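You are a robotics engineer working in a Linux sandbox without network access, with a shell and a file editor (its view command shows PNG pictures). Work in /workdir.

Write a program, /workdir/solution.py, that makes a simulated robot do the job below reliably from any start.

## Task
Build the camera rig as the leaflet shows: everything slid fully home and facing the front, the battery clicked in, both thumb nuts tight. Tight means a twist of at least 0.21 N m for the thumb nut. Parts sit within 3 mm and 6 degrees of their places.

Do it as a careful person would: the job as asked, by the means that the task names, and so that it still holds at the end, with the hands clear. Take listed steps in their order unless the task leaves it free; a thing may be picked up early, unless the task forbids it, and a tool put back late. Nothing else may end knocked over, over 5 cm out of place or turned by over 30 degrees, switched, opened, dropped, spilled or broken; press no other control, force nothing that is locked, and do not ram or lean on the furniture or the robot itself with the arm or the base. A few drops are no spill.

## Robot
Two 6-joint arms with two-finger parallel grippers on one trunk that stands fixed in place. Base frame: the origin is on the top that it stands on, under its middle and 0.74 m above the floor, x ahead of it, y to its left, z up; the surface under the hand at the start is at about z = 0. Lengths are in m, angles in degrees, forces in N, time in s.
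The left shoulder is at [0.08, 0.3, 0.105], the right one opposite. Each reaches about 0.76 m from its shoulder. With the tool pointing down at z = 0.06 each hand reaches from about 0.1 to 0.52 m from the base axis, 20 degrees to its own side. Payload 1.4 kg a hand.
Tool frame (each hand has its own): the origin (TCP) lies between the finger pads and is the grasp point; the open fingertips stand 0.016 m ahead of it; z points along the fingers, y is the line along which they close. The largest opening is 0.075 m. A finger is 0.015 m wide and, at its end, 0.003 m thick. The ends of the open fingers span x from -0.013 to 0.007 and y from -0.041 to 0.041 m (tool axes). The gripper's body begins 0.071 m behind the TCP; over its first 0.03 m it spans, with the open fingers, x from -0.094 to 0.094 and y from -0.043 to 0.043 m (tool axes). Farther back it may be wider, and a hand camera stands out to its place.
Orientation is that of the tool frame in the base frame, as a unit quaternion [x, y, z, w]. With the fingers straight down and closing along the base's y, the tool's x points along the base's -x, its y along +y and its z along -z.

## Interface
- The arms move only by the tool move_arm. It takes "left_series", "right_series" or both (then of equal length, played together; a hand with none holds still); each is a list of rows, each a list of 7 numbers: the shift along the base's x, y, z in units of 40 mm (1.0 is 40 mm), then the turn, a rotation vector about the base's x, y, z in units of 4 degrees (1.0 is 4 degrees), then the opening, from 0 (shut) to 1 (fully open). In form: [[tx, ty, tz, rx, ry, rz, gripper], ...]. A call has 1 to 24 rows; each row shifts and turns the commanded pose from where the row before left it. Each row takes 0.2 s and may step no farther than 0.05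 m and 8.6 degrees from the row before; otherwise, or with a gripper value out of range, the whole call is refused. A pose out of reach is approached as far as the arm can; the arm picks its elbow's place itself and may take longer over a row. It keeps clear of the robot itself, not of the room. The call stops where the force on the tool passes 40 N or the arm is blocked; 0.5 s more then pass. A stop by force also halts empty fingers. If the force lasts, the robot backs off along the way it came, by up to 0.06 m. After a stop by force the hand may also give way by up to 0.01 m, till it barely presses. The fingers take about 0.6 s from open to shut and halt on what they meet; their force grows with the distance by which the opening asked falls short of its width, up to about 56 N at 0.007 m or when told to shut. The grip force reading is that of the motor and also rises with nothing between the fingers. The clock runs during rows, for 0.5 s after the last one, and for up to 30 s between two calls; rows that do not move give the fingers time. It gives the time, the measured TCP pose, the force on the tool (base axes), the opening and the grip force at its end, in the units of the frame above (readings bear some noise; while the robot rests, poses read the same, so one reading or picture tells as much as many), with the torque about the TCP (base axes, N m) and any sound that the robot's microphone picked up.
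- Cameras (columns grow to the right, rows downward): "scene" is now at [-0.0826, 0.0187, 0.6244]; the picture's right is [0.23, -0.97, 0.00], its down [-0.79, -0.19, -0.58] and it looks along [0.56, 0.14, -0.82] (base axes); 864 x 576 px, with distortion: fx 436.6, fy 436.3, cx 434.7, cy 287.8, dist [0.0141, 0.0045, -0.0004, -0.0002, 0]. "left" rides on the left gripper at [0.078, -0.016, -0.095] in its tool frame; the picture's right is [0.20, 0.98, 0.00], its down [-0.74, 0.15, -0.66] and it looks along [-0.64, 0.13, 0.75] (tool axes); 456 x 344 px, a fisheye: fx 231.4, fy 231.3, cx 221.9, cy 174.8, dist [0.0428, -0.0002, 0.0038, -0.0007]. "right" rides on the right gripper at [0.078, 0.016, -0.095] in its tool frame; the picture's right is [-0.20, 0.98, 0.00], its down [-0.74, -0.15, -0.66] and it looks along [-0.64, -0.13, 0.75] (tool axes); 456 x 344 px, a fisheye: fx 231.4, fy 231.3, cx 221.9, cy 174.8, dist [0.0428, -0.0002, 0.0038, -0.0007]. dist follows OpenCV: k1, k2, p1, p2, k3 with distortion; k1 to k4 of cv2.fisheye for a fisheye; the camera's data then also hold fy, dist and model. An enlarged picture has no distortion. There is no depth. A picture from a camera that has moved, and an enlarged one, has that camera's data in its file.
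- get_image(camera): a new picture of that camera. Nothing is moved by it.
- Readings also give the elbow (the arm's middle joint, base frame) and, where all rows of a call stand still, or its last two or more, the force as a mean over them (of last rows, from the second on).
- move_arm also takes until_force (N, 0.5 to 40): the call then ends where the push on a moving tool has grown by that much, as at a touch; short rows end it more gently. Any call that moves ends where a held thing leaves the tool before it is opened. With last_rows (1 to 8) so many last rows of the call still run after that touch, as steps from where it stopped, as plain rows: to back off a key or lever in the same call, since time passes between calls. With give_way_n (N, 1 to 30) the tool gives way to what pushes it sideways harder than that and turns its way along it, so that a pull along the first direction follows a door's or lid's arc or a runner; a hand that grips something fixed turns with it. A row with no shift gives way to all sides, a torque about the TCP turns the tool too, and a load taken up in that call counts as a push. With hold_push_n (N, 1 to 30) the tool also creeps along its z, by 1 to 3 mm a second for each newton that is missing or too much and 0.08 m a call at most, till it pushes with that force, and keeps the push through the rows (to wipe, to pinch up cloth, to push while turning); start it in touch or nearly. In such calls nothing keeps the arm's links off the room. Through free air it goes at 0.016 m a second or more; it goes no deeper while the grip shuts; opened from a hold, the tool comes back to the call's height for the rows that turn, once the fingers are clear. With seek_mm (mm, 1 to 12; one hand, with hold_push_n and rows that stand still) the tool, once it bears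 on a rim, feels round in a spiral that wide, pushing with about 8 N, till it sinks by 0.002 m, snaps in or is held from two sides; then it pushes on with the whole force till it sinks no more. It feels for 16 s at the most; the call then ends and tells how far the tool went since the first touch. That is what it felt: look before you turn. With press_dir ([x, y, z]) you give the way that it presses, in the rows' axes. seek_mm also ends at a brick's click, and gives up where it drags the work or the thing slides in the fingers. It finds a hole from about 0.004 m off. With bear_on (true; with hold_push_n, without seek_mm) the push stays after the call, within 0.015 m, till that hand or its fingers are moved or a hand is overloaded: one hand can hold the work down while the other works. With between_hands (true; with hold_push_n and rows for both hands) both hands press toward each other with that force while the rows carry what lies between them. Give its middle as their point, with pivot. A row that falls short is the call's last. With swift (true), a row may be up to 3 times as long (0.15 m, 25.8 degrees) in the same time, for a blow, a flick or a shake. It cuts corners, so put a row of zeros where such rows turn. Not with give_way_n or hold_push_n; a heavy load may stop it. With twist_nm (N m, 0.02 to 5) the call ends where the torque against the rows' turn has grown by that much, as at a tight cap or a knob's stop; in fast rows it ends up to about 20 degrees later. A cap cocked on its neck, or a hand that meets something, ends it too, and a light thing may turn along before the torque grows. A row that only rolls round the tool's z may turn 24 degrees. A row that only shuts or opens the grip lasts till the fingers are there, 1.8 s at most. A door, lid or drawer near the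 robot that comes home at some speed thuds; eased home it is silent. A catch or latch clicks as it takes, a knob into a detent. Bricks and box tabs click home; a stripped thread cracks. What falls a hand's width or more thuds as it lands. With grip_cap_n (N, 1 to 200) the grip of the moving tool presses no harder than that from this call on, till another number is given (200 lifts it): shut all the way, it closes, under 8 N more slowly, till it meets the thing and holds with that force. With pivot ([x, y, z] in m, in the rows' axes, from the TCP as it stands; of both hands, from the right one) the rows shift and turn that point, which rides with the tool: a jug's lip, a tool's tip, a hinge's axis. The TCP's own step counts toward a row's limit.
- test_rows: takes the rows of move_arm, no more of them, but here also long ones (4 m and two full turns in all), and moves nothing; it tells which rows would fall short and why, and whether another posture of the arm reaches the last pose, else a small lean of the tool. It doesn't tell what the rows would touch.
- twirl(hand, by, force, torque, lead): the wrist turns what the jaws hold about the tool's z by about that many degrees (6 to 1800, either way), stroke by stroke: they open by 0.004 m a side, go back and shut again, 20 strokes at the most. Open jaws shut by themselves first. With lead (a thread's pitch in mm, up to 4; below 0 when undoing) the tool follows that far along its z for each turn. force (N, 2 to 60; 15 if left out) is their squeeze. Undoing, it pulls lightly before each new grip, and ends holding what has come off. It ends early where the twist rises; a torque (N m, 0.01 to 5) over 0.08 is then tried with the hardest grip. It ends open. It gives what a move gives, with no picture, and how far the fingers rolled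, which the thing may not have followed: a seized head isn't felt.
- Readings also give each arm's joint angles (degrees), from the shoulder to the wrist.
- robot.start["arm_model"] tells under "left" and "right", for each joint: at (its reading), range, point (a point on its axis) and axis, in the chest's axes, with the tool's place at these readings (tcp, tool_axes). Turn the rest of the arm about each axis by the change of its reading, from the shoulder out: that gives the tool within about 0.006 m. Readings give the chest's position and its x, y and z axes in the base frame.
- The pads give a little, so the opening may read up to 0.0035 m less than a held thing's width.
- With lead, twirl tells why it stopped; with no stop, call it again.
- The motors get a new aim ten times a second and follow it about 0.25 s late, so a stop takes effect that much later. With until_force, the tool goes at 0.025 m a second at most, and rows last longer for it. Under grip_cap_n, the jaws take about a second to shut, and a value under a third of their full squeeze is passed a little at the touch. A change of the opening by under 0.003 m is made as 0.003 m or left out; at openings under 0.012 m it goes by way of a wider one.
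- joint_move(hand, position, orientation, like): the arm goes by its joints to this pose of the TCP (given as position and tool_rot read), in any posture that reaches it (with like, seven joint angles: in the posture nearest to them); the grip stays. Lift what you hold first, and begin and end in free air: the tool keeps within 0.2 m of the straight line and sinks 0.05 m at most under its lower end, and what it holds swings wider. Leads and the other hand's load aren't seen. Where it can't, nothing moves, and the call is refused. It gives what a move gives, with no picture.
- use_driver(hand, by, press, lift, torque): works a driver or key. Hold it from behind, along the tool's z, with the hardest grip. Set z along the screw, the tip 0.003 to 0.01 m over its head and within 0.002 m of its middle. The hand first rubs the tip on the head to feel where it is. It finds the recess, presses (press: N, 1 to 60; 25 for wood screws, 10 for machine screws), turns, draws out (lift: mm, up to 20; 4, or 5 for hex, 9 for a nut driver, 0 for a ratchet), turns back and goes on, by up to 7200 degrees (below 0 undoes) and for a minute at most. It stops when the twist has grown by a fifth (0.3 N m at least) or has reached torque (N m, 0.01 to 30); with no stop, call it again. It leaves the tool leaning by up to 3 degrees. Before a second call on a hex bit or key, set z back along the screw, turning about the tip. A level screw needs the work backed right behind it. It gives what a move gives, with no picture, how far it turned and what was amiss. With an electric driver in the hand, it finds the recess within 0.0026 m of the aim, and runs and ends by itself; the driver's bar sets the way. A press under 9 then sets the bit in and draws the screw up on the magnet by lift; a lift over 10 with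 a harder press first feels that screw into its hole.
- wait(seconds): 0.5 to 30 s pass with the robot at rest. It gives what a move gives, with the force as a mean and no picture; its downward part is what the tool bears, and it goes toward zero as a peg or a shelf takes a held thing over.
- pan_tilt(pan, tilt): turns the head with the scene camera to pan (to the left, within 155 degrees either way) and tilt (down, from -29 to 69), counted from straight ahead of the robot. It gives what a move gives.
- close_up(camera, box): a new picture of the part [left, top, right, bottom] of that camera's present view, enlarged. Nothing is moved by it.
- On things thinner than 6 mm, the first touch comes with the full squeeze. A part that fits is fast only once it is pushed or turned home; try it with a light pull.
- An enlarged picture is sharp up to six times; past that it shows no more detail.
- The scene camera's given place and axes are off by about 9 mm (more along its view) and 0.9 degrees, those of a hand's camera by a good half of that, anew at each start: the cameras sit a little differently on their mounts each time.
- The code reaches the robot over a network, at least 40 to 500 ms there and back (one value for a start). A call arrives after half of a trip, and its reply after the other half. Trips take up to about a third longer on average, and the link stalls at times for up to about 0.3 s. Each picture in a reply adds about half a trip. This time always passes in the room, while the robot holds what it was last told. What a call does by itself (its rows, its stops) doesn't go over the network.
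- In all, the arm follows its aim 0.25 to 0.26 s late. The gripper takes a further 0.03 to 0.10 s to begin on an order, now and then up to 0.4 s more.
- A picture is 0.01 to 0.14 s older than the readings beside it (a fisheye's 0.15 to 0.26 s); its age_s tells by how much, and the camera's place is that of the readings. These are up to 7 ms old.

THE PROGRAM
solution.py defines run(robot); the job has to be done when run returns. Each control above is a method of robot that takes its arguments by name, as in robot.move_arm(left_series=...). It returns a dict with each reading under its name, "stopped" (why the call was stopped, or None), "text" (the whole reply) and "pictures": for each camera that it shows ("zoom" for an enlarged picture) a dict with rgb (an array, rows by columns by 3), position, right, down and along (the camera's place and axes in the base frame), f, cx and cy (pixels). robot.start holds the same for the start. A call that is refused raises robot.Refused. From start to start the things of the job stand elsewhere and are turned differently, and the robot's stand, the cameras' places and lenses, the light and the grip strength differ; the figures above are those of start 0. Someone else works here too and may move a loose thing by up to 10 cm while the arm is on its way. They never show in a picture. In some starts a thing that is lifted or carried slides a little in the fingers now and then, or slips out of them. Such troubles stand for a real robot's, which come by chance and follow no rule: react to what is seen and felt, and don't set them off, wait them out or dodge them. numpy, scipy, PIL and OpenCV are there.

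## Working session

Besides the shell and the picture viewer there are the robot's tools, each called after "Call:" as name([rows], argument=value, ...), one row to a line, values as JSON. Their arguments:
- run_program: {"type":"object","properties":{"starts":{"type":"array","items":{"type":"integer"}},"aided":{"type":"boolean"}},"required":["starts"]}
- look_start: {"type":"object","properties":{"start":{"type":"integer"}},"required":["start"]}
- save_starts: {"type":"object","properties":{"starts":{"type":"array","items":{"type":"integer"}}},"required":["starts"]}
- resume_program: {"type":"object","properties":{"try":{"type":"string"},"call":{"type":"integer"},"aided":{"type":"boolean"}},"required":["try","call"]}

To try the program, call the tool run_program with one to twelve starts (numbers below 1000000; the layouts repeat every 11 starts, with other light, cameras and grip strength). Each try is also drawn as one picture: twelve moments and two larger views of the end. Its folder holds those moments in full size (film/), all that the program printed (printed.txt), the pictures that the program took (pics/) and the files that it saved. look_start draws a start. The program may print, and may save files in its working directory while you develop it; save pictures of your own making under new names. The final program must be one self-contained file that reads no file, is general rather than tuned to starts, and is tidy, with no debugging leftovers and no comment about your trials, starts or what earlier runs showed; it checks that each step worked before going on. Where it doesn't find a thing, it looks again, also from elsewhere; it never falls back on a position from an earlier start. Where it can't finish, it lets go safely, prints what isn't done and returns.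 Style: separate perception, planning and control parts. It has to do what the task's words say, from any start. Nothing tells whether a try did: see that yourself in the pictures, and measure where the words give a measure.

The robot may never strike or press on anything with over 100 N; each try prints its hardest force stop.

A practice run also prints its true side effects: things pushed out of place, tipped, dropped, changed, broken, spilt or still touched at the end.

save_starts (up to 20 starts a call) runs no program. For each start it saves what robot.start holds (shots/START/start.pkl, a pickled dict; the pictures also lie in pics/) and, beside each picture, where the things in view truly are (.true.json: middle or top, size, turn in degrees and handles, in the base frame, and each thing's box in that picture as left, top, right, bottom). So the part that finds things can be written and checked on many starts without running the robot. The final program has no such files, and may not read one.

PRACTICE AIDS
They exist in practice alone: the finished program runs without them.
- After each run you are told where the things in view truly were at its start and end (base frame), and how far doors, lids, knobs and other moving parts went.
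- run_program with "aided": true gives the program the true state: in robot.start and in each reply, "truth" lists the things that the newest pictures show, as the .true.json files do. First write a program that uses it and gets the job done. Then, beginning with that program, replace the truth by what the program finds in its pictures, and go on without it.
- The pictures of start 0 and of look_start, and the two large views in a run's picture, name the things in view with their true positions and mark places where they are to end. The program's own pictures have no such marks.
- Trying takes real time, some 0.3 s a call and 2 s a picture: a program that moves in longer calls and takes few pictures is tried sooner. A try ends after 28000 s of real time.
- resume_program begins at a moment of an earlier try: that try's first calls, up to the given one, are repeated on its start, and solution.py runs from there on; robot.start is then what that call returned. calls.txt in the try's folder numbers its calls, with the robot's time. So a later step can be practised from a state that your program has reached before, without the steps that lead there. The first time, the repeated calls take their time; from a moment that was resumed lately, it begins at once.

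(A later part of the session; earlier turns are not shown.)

Call:
run_program(starts=[191,192,193,194,195,196])

```text
start 191: the program ran to its end; ended at 2225 s after 1110 calls; force stops 1, the hardest at 40 N; side effects: none; picture: runs/088_start191/film.png
truly, at the start (base frame, m): rig stand middle [0.432, 0.2, 0.082], turned -134.0 degrees; compact camera middle [0.617, 0.34, 0.035], turned -119.0 degrees; lens hood middle [0.425, 0.496, 0.025], turned 114.0 degrees; wooden grip middle [0.736, 0.306, 0.048], turned -111.0 degrees; wooden grip middle [0.176, 0.167, 0.048], turned 128.0 degrees; top bar middle [0.24, 0.41, 0.009], turned -180.0 degrees; camera light middle [0.239, -0.104, 0.03], turned 117.0 degrees; colour filter middle [0.255, 0.081, 0.034], turned -149.0 degrees; shotgun microphone middle [0.379, -0.191, 0.024], turned -177.0 degrees; foam windshield middle [0.198, 0.001, 0.015], turned 136.0 degrees; camera battery middle [0.491, 0.397, 0.008], turned 104.0 degrees; thumb nut middle [0.363, 0.296, 0.008], turned -140.0 degrees; thumb nut middle [0.277, 0.192, 0.008], turned -134.0 degrees; rig leaflet middle [0.611, 0.026, 0.273], turned -135.0 degrees; filter holder middle [0.255, 0.081, 0.011], turned -149.0 degrees
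truly, at the end (base frame, m): rig stand middle [0.432, 0.201, 0.082], turned -134.0 degrees; compact camera middle [0.423, 0.208, 0.075], turned -134.0 degrees; lens hood middle [0.397, 0.233, 0.079], turned -134.0 degrees; wooden grip middle [0.508, 0.272, 0.087], turned -132.0 degrees; wooden grip middle [0.362, 0.122, 0.087], turned 75.0 degrees; top bar middle [0.427, 0.204, 0.144], turned -134.0 degrees; camera light middle [0.466, 0.23, 0.177], turned -134.0 degrees; colour filter middle [0.46, 0.234, 0.195], turned -134.0 degrees; shotgun microphone middle [0.4, 0.169, 0.171], turned -137.0 degrees; foam windshield middle [0.38, 0.189, 0.18], turned -137.0 degrees; camera battery middle [0.416, 0.176, 0.104], turned 46.0 degrees; thumb nut middle [0.508, 0.273, 0.154], turned 137.0 degrees; thumb nut middle [0.362, 0.121, 0.154], turned 71.0 degrees
The rig is built.

start 192: the program ran to its end; ended at 1904 s after 1049 calls; force stops 1, the hardest at 40 N; side effects: none; picture: runs/088_start192/film.png
truly, at the start (base frame, m): rig stand middle [0.428, 0.302, 0.082], turned -88.0 degrees; compact camera middle [0.453, 0.545, 0.035], turned -3.0 degrees; lens hood middle [0.278, 0.607, 0.025], turned -20.0 degrees; wooden grip middle [0.181, 0.18, 0.048], turned 27.0 degrees; top bar middle [0.202, 0.373, 0.009], turned -82.0 degrees; camera light middle [0.465, 0.039, 0.03], turned 14.0 degrees; colour filter middle [0.382, 0.075, 0.034], turned -85.0 degrees; shotgun microphone middle [0.317, 0.048, 0.024], turned 13.0 degrees; foam windshield middle [0.483, -0.107, 0.015], turned 158.0 degrees; camera battery middle [0.356, 0.533, 0.008], turned 6.0 degrees; thumb nut middle [0.411, 0.463, 0.008], turned -126.0 degrees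; thumb nut middle [0.292, 0.268, 0.008], turned 46.0 degrees; filter holder middle [0.382, 0.075, 0.011], turned -85.0 degrees
truly, at the end (base frame, m): rig stand middle [0.429, 0.302, 0.082], turned -88.0 degrees; compact camera middle [0.417, 0.302, 0.075], turned -88.0 degrees; lens hood middle [0.38, 0.301, 0.079], turned -88.0 degrees; wooden grip middle [0.437, 0.197, 0.087], turned -47.0 degrees; wooden grip middle [0.429, 0.407, 0.087], turned 134.0 degrees; top bar middle [0.423, 0.303, 0.144], turned -88.0 degrees; camera light middle [0.431, 0.348, 0.177], turned -88.0 degrees; colour filter middle [0.424, 0.349, 0.195], turned -88.0 degrees; shotgun microphone middle [0.43, 0.258, 0.171], turned -86.0 degrees; foam windshield middle [0.401, 0.255, 0.18], turned -86.0 degrees; camera battery middle [0.435, 0.275, 0.104], turned 92.0 degrees; thumb nut middle [0.43, 0.408, 0.154], turned -143.0 degrees; thumb nut middle [0.437, 0.198, 0.154], turned -83.0 degrees
The rig is built.

start 193: the program ran to its end; ended at 1976 s after 1063 calls; force stops 0; side effects: none; picture: runs/088_start193/film.png
truly, at the start (base frame, m): rig stand middle [0.407, 0.159, 0.082], turned -135.0 degrees; compact camera middle [0.553, 0.317, 0.035], turned -166.0 degrees; lens hood middle [0.528, 0.456, 0.025], turned 108.0 degrees; wooden grip middle [0.693, 0.392, 0.048], turned 50.0 degrees; wooden grip middle [0.16, -0.058, 0.048], turned 81.0 degrees; top bar middle [0.268, 0.426, 0.009], turned -127.0 degrees; camera light middle [0.09, -0.102, 0.03], turned -56.0 degrees; colour filter middle [0.243, 0.019, 0.034], turned -123.0 degrees; shotgun microphone middle [0.264, -0.097, 0.024], turned -170.0 degrees; foam windshield middle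 [0.105, 0.153, 0.015], turned -17.0 degrees; camera battery middle [0.422, 0.411, 0.008], turned 123.0 degrees; thumb nut middle [0.343, 0.273, 0.008], turned -114.0 degrees; thumb nut middle [0.245, 0.145, 0.008], turned -112.0 degrees; filter holder middle [0.243, 0.019, 0.011], turned -123.0 degrees; rig leaflet middle [0.575, -0.01, 0.273], turned -135.0 degrees
truly, at the end (base frame, m): rig stand middle [0.406, 0.16, 0.082], turned -135.0 degrees; compact camera middle [0.398, 0.169, 0.075], turned -136.0 degrees; lens hood middle [0.373, 0.194, 0.079], turned -136.0 degrees; wooden grip middle [0.484, 0.23, 0.087], turned -39.0 degrees; wooden grip middle [0.335, 0.082, 0.087], turned 104.0 degrees; top bar middle [0.402, 0.165, 0.144], turned -135.0 degrees; camera light middle [0.44, 0.189, 0.177], turned -135.0 degrees; colour filter middle [0.435, 0.194, 0.195], turned -135.0 degrees; shotgun microphone middle [0.373, 0.13, 0.171], turned -135.0 degrees; foam windshield middle [0.354, 0.149, 0.18], turned -135.0 degrees; camera battery middle [0.389, 0.137, 0.104], turned 44.0 degrees; thumb nut middle [0.484, 0.23, 0.154], turned 164.0 degrees; thumb nut middle [0.335, 0.082, 0.154], turned 130.0 degrees
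The rig is built.

start 194: the program ran to its end; ended at 2138 s after 1159 calls; force stops 1, the hardest at 40 N; side effects: none; picture: runs/088_start194/film.png
truly, at the start (base frame, m): rig stand middle [0.537, 0.11, 0.082], turned -142.0 degrees; compact camera middle [0.647, 0.291, 0.035], turned -131.0 degrees; lens hood middle [0.745, 0.374, 0.025], turned 4.0 degrees; wooden grip middle [0.626, 0.391, 0.048], turned -84.0 degrees; wooden grip middle [0.371, -0.278, 0.048], turned 128.0 degrees; top bar middle [0.341, 0.271, 0.009], turned 31.0 degrees; camera light middle [0.129, -0.133, 0.03], turned 24.0 degrees; colour filter middle [0.369, -0.058, 0.034], turned -116.0 degrees; shotgun microphone middle [0.271, -0.132, 0.024], turned -129.0 degrees; foam windshield middle [0.21, 0.102, 0.015], turned -19.0 degrees; camera battery middle [0.558, 0.358, 0.008], turned -6.0 degrees; thumb nut middle [0.459, 0.246, 0.008], turned -62.0 degrees; thumb nut middle [0.389, 0.138, 0.008], turned 114.0 degrees; filter holder middle [0.369, -0.058, 0.011], turned -116.0 degrees; rig leaflet middle [0.681, -0.045, 0.273], turned -135.0 degrees
truly, at the end (base frame, m): rig stand middle [0.537, 0.111, 0.082], turned -142.0 degrees; compact camera middle [0.53, 0.12, 0.075], turned -142.0 degrees; lens hood middle [0.507, 0.149, 0.079], turned -142.0 degrees; wooden grip middle [0.622, 0.172, 0.087], turned 173.0 degrees; wooden grip middle [0.457, 0.042, 0.087], turned 57.0 degrees; top bar middle [0.534, 0.115, 0.144], turned -142.0 degrees; camera light middle [0.575, 0.135, 0.177], turned -143.0 degrees; colour filter middle [0.571, 0.141, 0.195], turned -143.0 degrees; shotgun microphone middle [0.502, 0.083, 0.171], turned -142.0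 degrees; foam windshield middle [0.484, 0.105, 0.18], turned -142.0 degrees; camera battery middle [0.518, 0.09, 0.104], turned 38.0 degrees; thumb nut middle [0.622, 0.172, 0.154], turned -54.0 degrees; thumb nut middle [0.458, 0.042, 0.154], turned 154.0 degrees
Setback: a pose is out of the left arm's reach.
Setback: the bar has slipped.
The rig is built.

start 195: the program ran to its end; ended at 2087 s after 991 calls; force stops 1, the hardest at 40 N; side effects: none; picture: runs/088_start195/film.png
truly, at the start (base frame, m): rig stand middle [0.446, -0.181, 0.082], turned -40.0 degrees; compact camera middle [0.28, -0.008, 0.035], turned -20.0 degrees; lens hood middle [0.126, 0.071, 0.025], turned -43.0 degrees; wooden grip middle [0.107, -0.121, 0.048], turned 58.0 degrees; wooden grip middle [0.609, -0.248, 0.048], turned -140.0 degrees; top bar middle [0.233, -0.294, 0.009], turned -51.0 degrees; camera light middle [0.717, -0.523, 0.03], turned 125.0 degrees; colour filter middle [0.602, -0.354, 0.034], turned -58.0 degrees; shotgun microphone middle [0.642, -0.46, 0.024], turned -108.0 degrees; foam windshield middle [0.359, -0.436, 0.015], turned 124.0 degrees; camera battery middle [0.229, -0.11, 0.008], turned -20.0 degrees; thumb nut middle [0.324, -0.251, 0.008], turned -9.0 degrees; thumb nut middle [0.423, -0.349, 0.008], turned -30.0 degrees; rig leaflet middle [0.611, -0.029, 0.273], turned -45.0 degrees
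truly, at the end (base frame, m): rig stand middle [0.446, -0.18, 0.082], turned -40.0 degrees; compact camera middle [0.438, -0.19, 0.075], turned -40.0 degrees; lens hood middle [0.415, -0.218, 0.079], turned -40.0 degrees; wooden grip middle [0.369, -0.109, 0.087], turned 60.0 degrees; wooden grip middle [0.529, -0.244, 0.087], turned -176.0 degrees; top bar middle [0.441, -0.185, 0.144], turned -40.0 degrees; camera light middle [0.414, -0.148, 0.177], turned -41.0 degrees; colour filter middle [0.409, -0.154, 0.195], turned -41.0 degrees; shotgun microphone middle [0.479, -0.21, 0.171], turned -41.0 degrees; foam windshield middle [0.461, -0.232, 0.18], turned -43.0 degrees; camera battery middle [0.471, -0.195, 0.104], turned 140.0 degrees; thumb nut middle [0.368, -0.109, 0.154], turned -98.0 degrees; thumb nut middle [0.529, -0.244, 0.154], turned -27.0 degrees
The rig is built.

start 196: the program ran to its end; ended at 2170 s after 1083 calls; force stops 0; side effects: none; picture: runs/088_start196/film.png
truly, at the start (base frame, m): rig stand middle [0.397, 0.092, 0.082], turned -133.0 degrees; compact camera middle [0.572, 0.258, 0.035], turned -150.0 degrees; lens hood middle [0.717, 0.306, 0.025], turned -55.0 degrees; wooden grip middle [0.711, 0.232, 0.048], turned 6.0 degrees; wooden grip middle [0.217, -0.159, 0.048], turned 76.0 degrees; top bar middle [0.298, 0.388, 0.009], turned -136.0 degrees; camera light middle [0.116, -0.125, 0.03], turned -169.0 degrees; colour filter middle [0.216, -0.034, 0.034], turned -131.0 degrees; shotgun microphone middle [0.021, -0.186, 0.024], turned 134.0 degrees; foam windshield middle [0.208, 0.216, 0.015], turned -60.0 degrees; camera battery middle [0.351, 0.227, 0.022], turned -129.0 degrees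; thumb nut middle [0.389, 0.302, 0.008], turned -10.0 degrees; thumb nut middle [0.246, 0.135, 0.008], turned -4.0 degrees; filter holder middle [0.216, -0.034, 0.011], turned -131.0 degrees; rig leaflet middle [0.575, -0.08, 0.273], turned -135.0 degrees
truly, at the end (base frame, m): rig stand middle [0.397, 0.093, 0.082], turned -133.0 degrees; compact camera middle [0.388, 0.101, 0.075], turned -133.0 degrees; lens hood middle [0.362, 0.126, 0.079], turned -133.0 degrees; wooden grip middle [0.472, 0.166, 0.087], turned -45.0 degrees; wooden grip middle [0.328, 0.013, 0.087], turned 138.0 degrees; top bar middle [0.392, 0.097, 0.144], turned -133.0 degrees; camera light middle [0.43, 0.123, 0.177], turned -132.0 degrees; colour filter middle [0.425, 0.128, 0.195], turned -132.0 degrees; shotgun microphone middle [0.365, 0.061, 0.171], turned -134.0 degrees; foam windshield middle [0.345, 0.081, 0.18], turned -134.0 degrees; camera battery middle [0.382, 0.069, 0.104], turned -133.0 degrees; thumb nut middle [0.473, 0.166, 0.154], turned -27.0 degrees; thumb nut middle [0.329, 0.013, 0.154], turned -19.0 degrees
Setback: the bar is not where it was.
Setback: the fingers do not get to the microphone.
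Setback: the left arm has met something.
Setback: the fingers do not get to the microphone.
The rig is built.
```

```bash
cd /workdir && for d in runs/088_*; do echo "== $d"; grep -E "TROUBLE|CRASH|FINISHED" $d/log.txt; awk '/FORCED MEND/{f=1} f' $d/log.txt | grep -E "mend|sight (micro|winds)|=====|has_shifted" | cut -c1-170; done
```

```text
== runs/088_start191
216 TROUBLE the left arm was stopped: stopped in row 8 (left hand): the force on the tool passed its limit at 40 N (the readings are from after the stop); the commanded pose is now the measured one
1110 FINISHED ['camera', 'battery', 'hood', 'left grip', 'right grip', 'top bar', 'left nut', 'right nut', 'light', 'microphone', 'filter', 'windshield'] cpu 136 22:47:59
1084   sight windshield True short 6.0 beside 1.4 turn 0.3 host short 4.2 beside 0.3 turn 1.7
1085   sight microphone True short 3.6 beside 0.4 turn 0.8
1089   sight microphone True short 4.3 beside 0.6 turn 1.8
1089   has_shifted True
1089 ===== microphone cpu 129 22:47:27
1094   sight windshield True short 6.6 beside 2.0 turn 1.1 host short 4.2 beside 0.2 turn 3.0
1099   sight windshield True short 0.9 beside 1.8 turn 1.3 host short 1.6 beside 0.4 turn 2.8
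1099   mend short 0.9 beside 1.8 turn 1.3 left [[0.26, 0.04, -0.96], [-0.69, 0.71, -0.16]]
1108   sight microphone True short 1.6 beside 0.2 turn 2.4
1110   sight windshield True short 0.6 beside 1.2 turn 1.4 host short 2.0 beside 1.1 turn 2.1
== runs/088_start192
250 TROUBLE the left arm was stopped: stopped in row 8 (left hand): the force on the tool passed its limit at 40 N (the readings are from after the stop); the commanded pose is now the measured one
1049 FINISHED ['camera', 'battery', 'hood', 'left grip', 'right grip', 'top bar', 'left nut', 'right nut', 'light', 'microphone', 'filter', 'windshield'] cpu 130 22:42:05
1017   sight windshield True short 2.3 beside 1.0 turn 0.3 host short 1.7 beside 0.2 turn 1.5
1025   sight microphone True short 1.9 beside 0.2 turn 1.8
1027   sight windshield True short 3.3 beside 0.9 turn 1.9 host short 2.6 beside 0.8 turn 1.7
1030   sight windshield True short 4.6 beside 2.1 turn 1.3 host short 2.3 beside 0.5 turn 1.5
1030   has_shifted True
1030 ===== windshield cpu 122 22:41:28
1038   sight windshield True short 3.2 beside 1.3 turn 1.3 host short 2.1 beside 0.2 turn 1.3
1043   sight windshield True short 1.7 beside 1.8 turn 1.2 host short 1.4 beside 0.2 turn 1.2
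1043   mend short 1.7 beside 1.8 turn 1.2 right [[0.26, 0.01, -0.96], [-0.64, 0.75, -0.17]]
== runs/088_start193
1063 FINISHED ['camera', 'battery', 'hood', 'left grip', 'right grip', 'top bar', 'left nut', 'right nut', 'light', 'microphone', 'filter', 'windshield'] cpu 121 22:44:30
1030   sight windshield True short 3.8 beside 1.7 turn 0.7 host short 4.3 beside 0.3 turn 1.4
1031   sight microphone True short 4.4 beside 0.7 turn 2.0
1039   sight microphone True short 4.1 beside 1.3 turn 3.4
1039   has_shifted True
1039 ===== microphone cpu 115 22:43:50
1047   sight windshield True short 4.6 beside 0.9 turn 1.1 host short 4.1 beside 1.1 turn 3.6
1052   sight windshield True short 0.7 beside 0.8 turn 1.6 host short 1.0 beside 0.9 turn 3.5
1052   mend short 0.7 beside 0.8 turn 1.6 left [[0.26, 0.02, -0.96], [-0.52, 0.85, -0.12]]
1061   sight microphone True short 1.1 beside 0.4 turn 2.4
1063   sight windshield True short 0.6 beside 1.2 turn 1.1 host short 1.5 beside 0.9 turn 2.2
== runs/088_start194
78 TROUBLE a pose is out of the left arm's reach
160 TROUBLE the left arm was stopped: stopped in row 8 (left hand): the force on the tool passed its limit at 40 N (the readings are from after the stop); the commanded pose is now the measured one
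351 TROUBLE the bar has slipped
1159 FINISHED ['camera', 'battery', 'hood', 'left grip', 'right grip', 'top bar', 'left nut', 'right nut', 'light', 'microphone', 'filter', 'windshield'] cpu 137 22:45:58
1132   sight windshield True short 6.7 beside 1.8 turn 0.6 host short 1.0 beside 0.5 turn 1.0
1139   sight microphone True short 1.2 beside 0.2 turn 1.3
1141   sight windshield True short 5.3 beside 0.7 turn 0.1 host short 1.6 beside 0.7 turn 1.4
1145   sight windshield True short 6.1 beside 1.1 turn 0.8 host short 1.4 beside 0.3 turn 1.3
1145   has_shifted True
1145 ===== windshield cpu 133 22:45:34
1150   sight windshield True short 6.7 beside 1.4 turn 1.2 host short 1.3 beside 0.2 turn 1.5
1155   sight windshield True short 1.3 beside 1.2 turn 1.1 host short 0.9 beside 0.2 turn 1.5
1155   mend short 1.3 beside 1.2 turn 1.1 left [[0.26, 0.0, -0.97], [-0.3, 0.95, -0.08]]
== runs/088_start195
184 TROUBLE the right arm was stopped: stopped in row 7 (right hand): the force on the tool passed its limit at 40 N (the readings are from after the stop); the commanded pose is now the measured one
991 FINISHED ['camera', 'battery', 'hood', 'left grip', 'right grip', 'top bar', 'left nut', 'right nut', 'light', 'microphone', 'filter', 'windshield'] cpu 131 22:44:55
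964   sight windshield True short 4.1 beside 1.4 turn 0.3 host short 4.7 beside 0.5 turn 1.7
965   sight microphone True short 4.9 beside 0.3 turn 1.7
970   sight microphone True short 4.9 beside 0.7 turn 1.4
970   has_shifted True
970 ===== microphone cpu 125 22:44:16
975   sight windshield True short 3.1 beside 1.0 turn 0.4 host short 5.0 beside 0.4 turn 0.6
980   sight windshield True short 0.8 beside 0.4 turn 1.1 host short 1.2 beside 0.5 turn 0.2
980   mend short 0.8 beside 0.4 turn 1.1 right [[-0.0, -0.01, 1.0], [0.32, 0.95, 0.01]]
989   sight microphone True short 1.3 beside 0.3 turn 0.4
991   sight windshield True short 0.7 beside 1.1 turn 1.3 host short 1.6 beside 0.7 turn 0.3
== runs/088_start196
409 TROUBLE the bar is not where it was
829 TROUBLE the fingers do not get to the microphone
833 TROUBLE the left arm has met something
844 TROUBLE the fingers do not get to the microphone
1083 FINISHED ['camera', 'battery', 'hood', 'left grip', 'right grip', 'top bar', 'left nut', 'right nut', 'light', 'microphone', 'filter', 'windshield'] cpu 138 22:43:53
1047   sight windshield True short 6.2 beside 1.4 turn 1.1 host short 4.4 beside 0.7 turn 3.8
1048   sight microphone True short 4.5 beside 1.1 turn 4.4
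1056   sight microphone True short 4.8 beside 1.5 turn 4.6
1056   has_shifted True
1056 ===== microphone cpu 131 22:43:11
1065   sight windshield True short 6.5 beside 1.7 turn 1.4 host short 4.0 beside 0.9 turn 4.0
1070   sight windshield True short 0.8 beside 1.1 turn 1.1 host short 1.5 beside 0.8 turn 3.0
1070   mend short 0.8 beside 1.1 turn 1.1 left [[0.27, 0.03, -0.96], [-0.55, 0.83, -0.13]]
1081   sight microphone True short 1.7 beside 0.8 turn 2.8
1083   sight windshield True short 0.3 beside 1.2 turn 0.8 host short 2.2 beside 1.4 turn 3.0
```

```bash
cd /workdir && cp -r src src_ctx18 && cat src/a_geometry.py src/c_models.py
```

```text
"""Builds the camera rig of the leaflet with a two-armed robot."""
import contextlib
import functools
import itertools
import math
import re
from typing import NamedTuple

import cv2
import numpy as np
from scipy import ndimage, optimize
from scipy.spatial import ConvexHull
from scipy.spatial.transform import Rotation

# =====================================================================================
# Geometry and kinematics
# =====================================================================================

MM = 1e-3
DEG = math.pi / 180
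X, Y, Z = np.eye(3)
HANDS = ("left", "right")


def unit(v):
    v = np.asarray(v, float)
    return v / (np.linalg.norm(v, axis=-1, keepdims=True) + 1e-12)


def rot(vector):
    """Rotation matrix of a rotation vector."""
    return cv2.Rodrigues(np.asarray(vector, float).reshape(3, 1))[0]


def rotvec(matrix):
    return Rotation.from_matrix(matrix).as_rotvec()


def pose(position=(0, 0, 0), rotation=None):
    T = np.eye(4)
    T[:3, 3] = position
    if rotation is not None:
        T[:3, :3] = rotation
    return T


def shift(x=0.0, y=0.0, z=0.0):
    return pose((x, y, z))


def turn(axis, angle):
    return pose(rotation=rot(np.asarray(axis, float) * angle))


def flat_pose(x, y, yaw, z=0.0):
    return pose((x, y, z), rot(Z * yaw))


def yaw_of(T):
    return math.atan2(T[1, 0], T[0, 0])


def inv(T):
    return pose(-T[:3, :3].T @ T[:3, 3], T[:3, :3].T)


def apply(T, points):
    return np.asarray(points, float) @ T[:3, :3].T + T[:3, 3]


def twist_pose(twist):
    """Pose of a small motion given as shift and rotation vector."""
    return pose(twist[:3], rot(twist[3:]))


def pose_twist(T):
    return np.concatenate([T[:3, 3], rotvec(T[:3, :3])])


def pose_gap(A, B):
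    """Distance and angle between two poses."""
    return np.linalg.norm(A[:3, 3] - B[:3, 3]), np.linalg.norm(rotvec(A[:3, :3].T @ B[:3, :3]))


def blend(A, B, share):
    return pose(A[:3, 3] + share * (B[:3, 3] - A[:3, 3]),
                rot(share * rotvec(B[:3, :3] @ A[:3, :3].T)) @ A[:3, :3])


def wrap(angle):
    return (angle + math.pi) % (2 * math.pi) - math.pi


def spread_of(shift_mm, turn_deg):
    """Standard deviations of a twist; either part is one number or three."""
    return np.concatenate([np.ones(3) * shift_mm * MM, np.ones(3) * turn_deg * DEG])


class Kinematics:
    """One arm. Its joints: swing, shoulder, elbow, wrist pitch, wrist yaw, roll (radians)."""

    UPPER = 0.264
    FORE = (0.245, 0.060)
    WRIST = 0.074
    TOOL = np.array([0.044, 0.0, 0.1663])
    SHOULDER_OUT = 0.02
    SHOULDER_HEIGHT = 0.105
    STRAIGHTEST = 17 * DEG
    STIFFNESS = np.array([80.0, 80, 80, 5, 5, 5])
    LIMB_RADII = np.array([0.05, 0.045, 0.05, 0.04, 0.04, 0.036])

    def __init__(self, hand, model):
        self.sign = -1.0 if hand == "left" else 1.0
        self.base = np.array([model["point"][0][0], model["point"][0][1], 0.0])
        ends = [self.from_reading(end) for end in np.array(model["range"], float).T]
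        self.low, self.high = np.minimum(*ends), np.maximum(*ends)
        self.low[2] = max(self.low[2], self.STRAIGHTEST)

    def from_reading(self, angles):
        a = np.asarray(angles, float)
        return DEG * np.array([self.sign * a[0], a[1], a[3], a[4], self.sign * (90 - a[5]), self.sign * a[6]])

    def measure(self, angles, T):
        """Joint angles that suit both their own readings and that of the tool."""
        q, weights = self.from_reading(angles), 1 / spread_of(0.08, 0.07)
        own, slopes = self.tool(q), self.jacobian(q) * weights[:, None]
        miss = np.concatenate([T[:3, 3] - own[:3, 3], rotvec(T[:3, :3] @ own[:3, :3].T)]) * weights
        return q + np.linalg.solve(slopes.T @ slopes + np.eye(6) / (0.04 * DEG) ** 2, slopes.T @ miss)

    def chain(self, q):
        """Joint points (..., 6, 3), joint axes (..., 6, 3) and tool pose (..., 4, 4)."""
        q = np.asarray(q, float)
        c, s = np.cos(q[..., 0]), np.sin(q[..., 0])
        out = np.stack([c, s, 0 * c], -1)
        side = np.stack([-s, c, 0 * c], -1)
        up = np.zeros_like(out) + Z

        def pitched(angle):
            return np.sin(angle)[..., None] * out + np.cos(angle)[..., None] * up

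        def mix(angle, a, b):
            return np.cos(angle)[..., None] * a + np.sin(angle)[..., None] * b

        fore = q[..., 1] + q[..., 2]
        hand = fore + q[..., 3]
        base = np.zeros_like(out) + self.base
        shoulder = base + self.SHOULDER_OUT * out + self.SHOULDER_HEIGHT * up
        elbow = shoulder + self.UPPER * pitched(q[..., 1])
        wrist = elbow + self.FORE[0] * pitched(fore) + self.FORE[1] * pitched(fore - math.pi / 2)
        ahead, over = pitched(hand), pitched(hand - math.pi / 2)
        centre = wrist + self.WRIST * ahead
        z = mix(q[..., 4], ahead, side)
        across = mix(q[..., 4], side, -ahead)
        x, y = mix(q[..., 5], -over, across), mix(q[..., 5], across, over)
        T = np.zeros(q.shape[:-1] + (4, 4))
        T[..., :3, 0], T[..., :3, 1], T[..., :3, 2] = x, y, z
        T[..., :3, 3] = centre + self.TOOL[0] * x + self.TOOL[2] * z
        T[..., 3, 3] = 1
        return (np.stack([base, shoulder, elbow, wrist, centre, centre], -2),
                np.stack([up, side, side, side, over, z], -2), T)

    def tool(self, q):
        return self.chain(q)[2]

    def outreach(self, q):
        """How far out from the swing's axis the wrist is; close to it, a pose does not tell the swing."""
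        points, axes, _ = self.chain(q)
        return (np.cross(axes[..., 1, :], Z) * (points[..., 4, :] - self.base)).sum(-1)

    def limbs(self, q):
        """The links as rods: their ends (..., 6, 2, 3). LIMB_RADII holds their radii."""
        points, axes, _ = self.chain(q)
        base, shoulder, elbow, wrist, centre = np.moveaxis(points[..., :5, :], -2, 0)
        length, rise = self.FORE
        across = (rise * (wrist - elbow) + length * np.cross(wrist - elbow, axes[..., 2, :])) / (length ** 2 + rise ** 2)
        crank, housing = elbow + rise * across, centre + 0.06 * axes[..., 4, :]
        ends = (base, shoulder), (shoulder, elbow), (elbow, crank), (crank, wrist), (wrist, housing), (housing, centre)
        return np.stack([np.stack(pair, -2) for pair in ends], -3)

    def jacobian(self, q):
        """Shift of the TCP and turn of the tool, in base axes, per radian of each joint."""
        points, axes, T = self.chain(q)
        return np.vstack([np.cross(axes, T[:3, 3] - points).T, axes.T])

    def solve(self, T):
        """Joint angles for tool poses (..., 4, 4), and how far (radians) they stay inside their ranges."""
        x, z = T[..., :3, 0], T[..., :3, 2]
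        centre = T[..., :3, 3] - self.TOOL[0] * x - self.TOOL[2] * z - self.base
        swing = np.arctan2(centre[..., 1], centre[..., 0])
        out = np.stack([np.cos(swing), np.sin(swing), 0 * swing], -1)
        side = np.stack([-np.sin(swing), np.cos(swing), 0 * swing], -1)
        yaw = np.arcsin(np.clip((z * side).sum(-1), -1, 1))
        hand = (np.arctan2((z * out).sum(-1), z[..., 2]) + math.pi / 4) % (2 * math.pi) - math.pi / 4
        ahead = np.sin(hand)[..., None] * out + np.cos(hand)[..., None] * Z
        over = np.cross(ahead, side)
        roll = np.arctan2((x * np.cross(over, z)).sum(-1), -(x * over).sum(-1))
        wrist = centre - self.WRIST * ahead
        r, h = (wrist * out).sum(-1) - self.SHOULDER_OUT, wrist[..., 2] - self.SHOULDER_HEIGHT
        fore, crank = math.hypot(*self.FORE), math.atan2(self.FORE[1], self.FORE[0])
        cosine = (r * r + h * h - self.UPPER ** 2 - fore ** 2) / (2 * self.UPPER * fore)
        bend = np.arccos(np.clip(cosine, -1, 1))
        shoulder = np.arctan2(r, h) - np.arctan2(fore * np.sin(bend), self.UPPER + fore * np.cos(bend))
        elbow = bend + crank
        q = np.stack([swing, shoulder, elbow, wrap(hand - shoulder - elbow), yaw, roll], -1)
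        room = np.minimum(q - self.low, self.high - q).min(-1)
        return q, np.minimum(room, np.where(cosine < 1, bend / 2.5, 1 - cosine))

    def nearest(self, T, q):
        """Joint angles near q, within their ranges and not at full stretch, that reach a place and come closest to a turn."""
        def miss(angles):
            return pose_twist(inv(T) @ self.tool(angles)) * [1, 1, 1, 0.04, 0.04, 0.04]

        low, high = self.low + 2 * DEG, self.high - 2 * DEG
        low[2] = max(low[2], min(q[2], 32 * DEG))
        return optimize.least_squares(miss, np.clip(q, low, high), bounds=(low, high), xtol=1e-4).x


# =====================================================================================
# The things of the job. Lengths in mm; x is to the right, -y the front, z = 0 the foot
# =====================================================================================

TABLE_COLOUR = (205, 200, 200)
DARK, SLATE, GREY, WHITE = (62, 62, 64), (100, 100, 104), (175, 172, 175), (215, 215, 220)
RED, GREEN, BLUE, ORANGE = (215, 70, 62), (75, 190, 110), (105, 150, 210), (235, 160, 65)
WOOD, BRASS, PINE, STEEL = (190, 115, 65), (185, 145, 45), (205, 155, 95), (120, 117, 115)
SIDES = (-1, 1)


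def span(side, a, b):
    return sorted((side * a, side * b))


def shoe(x, z, half, gap, slot, front, stop, back, height, lip):
    """A red slide-in shoe that is open to the front."""
    solids = [box((x - half, x + half), (stop, back), (z, z + height), RED)]
    for side in SIDES:
        rail = ((half, front), (half, stop), (gap, stop), (gap, front + 3.5), (gap + 3.5, front))
        solids += [slab([(x + side * a, b) for a, b in rail], (z + lip, z + height), RED),
                   box(sorted((x + side * slot, x + side * half)), (front, stop), (z, z + lip), RED)]
    return solids


def shoe_foot(y):
    """The foot and locking wheel under the light and the microphone."""
    outline = [(i * a, y + j * b) for a, b in ((10, 8.5), (8, 10.5)) for i in SIDES for j in SIDES]
    return [slab(outline, (0, 3.3), GREY, 0.3), Drum((0, y, 3.3), (0, y, 9), 5.5, DARK, drawn=False),
            Drum((0, y, 9), (0, y, 14), 11, DARK, drawn=False)]


def make_models():
    """Each thing's shape; the undrawn solids hide and collide but give no edges."""
    stand = [box(90, 65, (0, 11.5), DARK, 1.5), box(125, (-15.5, 32.1), (31, 40), GREY, 0.7),
             box(28.2, (-63.3, -15.5), (31, 40), GREY, 0.7), Drum((0, 5, 11), (0, 5, 31), 16, DARK, drawn=False),
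             *shoe(0, 40, 27.6, 15.7, 20.5, -16.5, 27.2, 32.1, 8.2, 4.5),
             *[Drum((side * 105, 5, 40), (side * 105, 5, 164), 4, GREY, bevel=0.7) for side in SIDES]]
    bar = [box(125, (-5, 27), (0, 12), GREY, 0.5)]
    for side in SIDES:
        bar += [box(span(side, 29.5, 60.5), (-27, -5), (0, 12), GREY, 0.5),
                Drum((side * 105, 11, -0.02), (side * 105, 11, 12.02), 4.7, STEEL, bevel=0),
                *shoe(side * 45, 12, 15.5, 6.7, 11.5, 0, 22.3, 26.2, 6.2, 4)]
    camera = [box(50, (-4, 36), (10, 42), DARK, 1), box((-50, 10.5), (-4, 36), (42, 69.5), WHITE, 1),
              box((45.1, 50), (-4, 36), (42, 69.5), WHITE, 0.5), box((10.5, 45.1), (-4, 7.6), (42, 69.5), WHITE, 0.5),
              box((10.5, 45.1), (24.3, 36), (42, 69.5), WHITE, 0.5), box(35.5, (36, 36.6), (16, 59.7), DARK, 0),
              Drum((0, -39, 39.5), (0, -22, 39.5), 20, SLATE, bevel=1),
              Drum((0, -22, 39.5), (0, -4, 39.5), 22.1, DARK, bevel=1),
              Drum((-16.3, 22.4, 69.5), (-16.3, 22.4, 71), 9, DARK), Drum((-36.2, 9.7, 69.5), (-36.2, 9.7, 71.3), 4.5, RED),
              box(19.2, (-6, 38), (0, 4.2), DARK, 0.5), box(14, (-4, 36), (4.2, 10), DARK, drawn=False)]
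    hood = [*[box(span(side, 24.7, 28), 15, (0, 50), DARK) for side in SIDES],
            box(24.7, 15, (0, 3.3), DARK), box(24.7, 15, (46.7, 50), DARK),
            Drum((0, -1.2, 25), (0, 14.5, 25), 23.5, DARK, bore=20.2)]
    light = [box(29, (-4.8, 13.5), (16, 59.6), DARK, 1.5), box(23, (-5.1, -4.8), (21, 57), (225, 215, 180), 0),
             box(29, (-13.5, -4.8), (16, 20.3), DARK), *shoe_foot(1.7)]
    for side in SIDES:
        light += [box(span(side, 25.4, 29), (-13.5, -4.8), (20.3, 59), DARK),
                  box(span(side, 21, 25.4), (-13.5, -9.6), (20.3, 59), DARK)]
    microphone = [Drum((0, -42, 34), (0, -1.7, 34), 9.1, GREY, bevel=1), Drum((0, -1.7, 34), (0, 14.5, 34), 13.5, RED, bevel=1),
                  Drum((0, 14.5, 34), (0, 42, 34), 10.2, SLATE, bevel=1), box(5, (1, 11), (14, 22), RED, drawn=False),
                  *shoe_foot(5.8)]
    holder = [box(36, 20, (0, 4.2), PINE, 0.7)]
    for side in SIDES:
        holder += [box(36, span(side, 2.6, 12), (4.2, 22), PINE, 0.7), box(span(side, 26, 36), 2.6, (4.2, 22), PINE, 0.7)]
    plates = []
    for side in SIDES:
        outline = ((-35, 300), (35, 300), (35, 205.3), (30, 200.3), (-30, 200.3), (-35, 205.3))
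        plates += [slab([(60 + x, side * y) for x, y in outline], (-1, 0.1), STEEL, 0),
                   Drum((60, side * 300, 0), (60, side * 300, 160), 46, STEEL, drawn=False),
                   *[Drum((x, side * y, -1), (x, side * y, 0.11), 2.8, TABLE_COLOUR, bevel=0)
                     for x in (40, 80) for y in (210, 250)]]
    board = [(x, y + 0.87 * back, z - 0.5 * back) for x in (-210, 210) for y, z in ((-97, 144), (55, 405)) for back in (0, 2)]
    easel = [Block(board, WHITE, 0), box(228, (-111, 113), (131, 138.5), PINE, 1), box(210, (-94, 99), (138.5, 141), GREY, 0),
             *[box(span(side, 209, 220), (-99, 107), (0, 131), PINE, 1) for side in SIDES],
             Block([(x, y, z) for x in (-170, 170) for y, z in ((-88, 141), (52, 385), (99, 141))], GREY, drawn=False)]
    shapes = dict(
        stand=stand, bar=bar, camera=camera, hood=hood, light=light, microphone=microphone, holder=holder,
        plates=plates, easel=easel,
        filled_holder=holder + [box(25, 2.1, (5, 49), ORANGE), box(13, 2.1, (49, 63), ORANGE, 0.7)],
        windshield=[Drum((0, -15, 15.5), (0, 24.5, 15.5), 15.7, BLUE, bore=9.3, bevel=0),
                    Drum((0, 0, 15.5), (0, 26, 15.5), 14.3, BLUE, bore=10.1, bevel=0), Ball((0, -26, 15.5), (0, -4, 15.5), 15.7, BLUE),
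                    Drum((0, -26.05, 15.5), (0, -25, 15.5), 1, (10, 15, 25), bevel=0)],
        filter=[box(25, 2.1, (0, 44), ORANGE), box(13, 2.1, (44, 58), ORANGE, 0.7)],
        battery=[box(17, 8, (0, 28.6), DARK, 0.7), box(17, 8, (28.6, 43), GREEN, 1.2)],
        nut=[Drum((0, 0, 6), (0, 0, 15), 14.2, BRASS, bore=4, bevel=1.2), Drum((0, 0, 0), (0, 0, 6), 8.5, BRASS, bore=4)])
    grip = Turned(Drum((0, 0, 0), (0, 0, 95), 14.5, WOOD, bore=4.9, bevel=0.3), (0, 19, 46, 84, 95), (14.2, 14.95, 14.1, 14.9, 14.4))
    return dict({name: Model(solids) for name, solids in shapes.items()}, grip=grip)


def make_finger(side):
    """A finger in the tool's axes; its tip touches the plane y = 0."""
    def section(z, back, thick):
        front, inner = 7 + 1.5 * (16 - z) / 66, -0.2 + 2.6 * (16 - z) / 66
        return [(x, side * y, z) for x in (front, back) for y in (inner, thick)]

    tip, bend, kink = section(16, -3.5, 3.1), section(2, -18.1, 5.4), section(-11, -28.2, 7.5)
    middle, root, plate = section(-35, -46.9, 17.3), section(-50, -62, 23.4), section(-70, -96, 24)
    return Model([Block(tip + bend + kink, STEEL, 0), Block(kink + middle, STEEL, 0),
                  Block(middle + root, STEEL, drawn=False), Block(section(-50, -96, 24) + plate, STEEL, drawn=False)])


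def make_palm(hand):
    """The gripper's body and its camera, in the tool's axes."""
    y = -17 if hand == "left" else 17
    return Model([box((-96, 7), 43, (-91, -62), STEEL, drawn=False), box((-96, -70), 16, (-116, -88), STEEL, drawn=False),
                  Drum((-44, 0, -88), (-44, 0, -196), 30, STEEL, drawn=False),
                  Drum((-20, y / 2, -120), (80, y, -108), 7, STEEL, drawn=False),
                  Drum((85, y - 15, -106), (85, y + 15, -106), 17, STEEL, drawn=False)])


MODELS = make_models()
FINGERS = [make_finger(side) for side in SIDES]
PALMS = {hand: make_palm(hand) for hand in HANDS}
POLE = Model([Drum((0, 0, 0), (0, 0, 45), 52, STEEL, drawn=False), Drum((0, 0, 0), (0, 0, 560), 28, STEEL, drawn=False)])
MOUNTS = [Model([box((20, 100), span(side, 193, 407), (0, 66), STEEL, drawn=False)]) for side in SIDES]
KEEP_OUT = MOUNTS + [Model([Drum((0, 0, 0), (0, 0, 50), 57, STEEL, drawn=False), Drum((0, 0, 0), (0, 0, 560), 36, STEEL, drawn=False)])]
```

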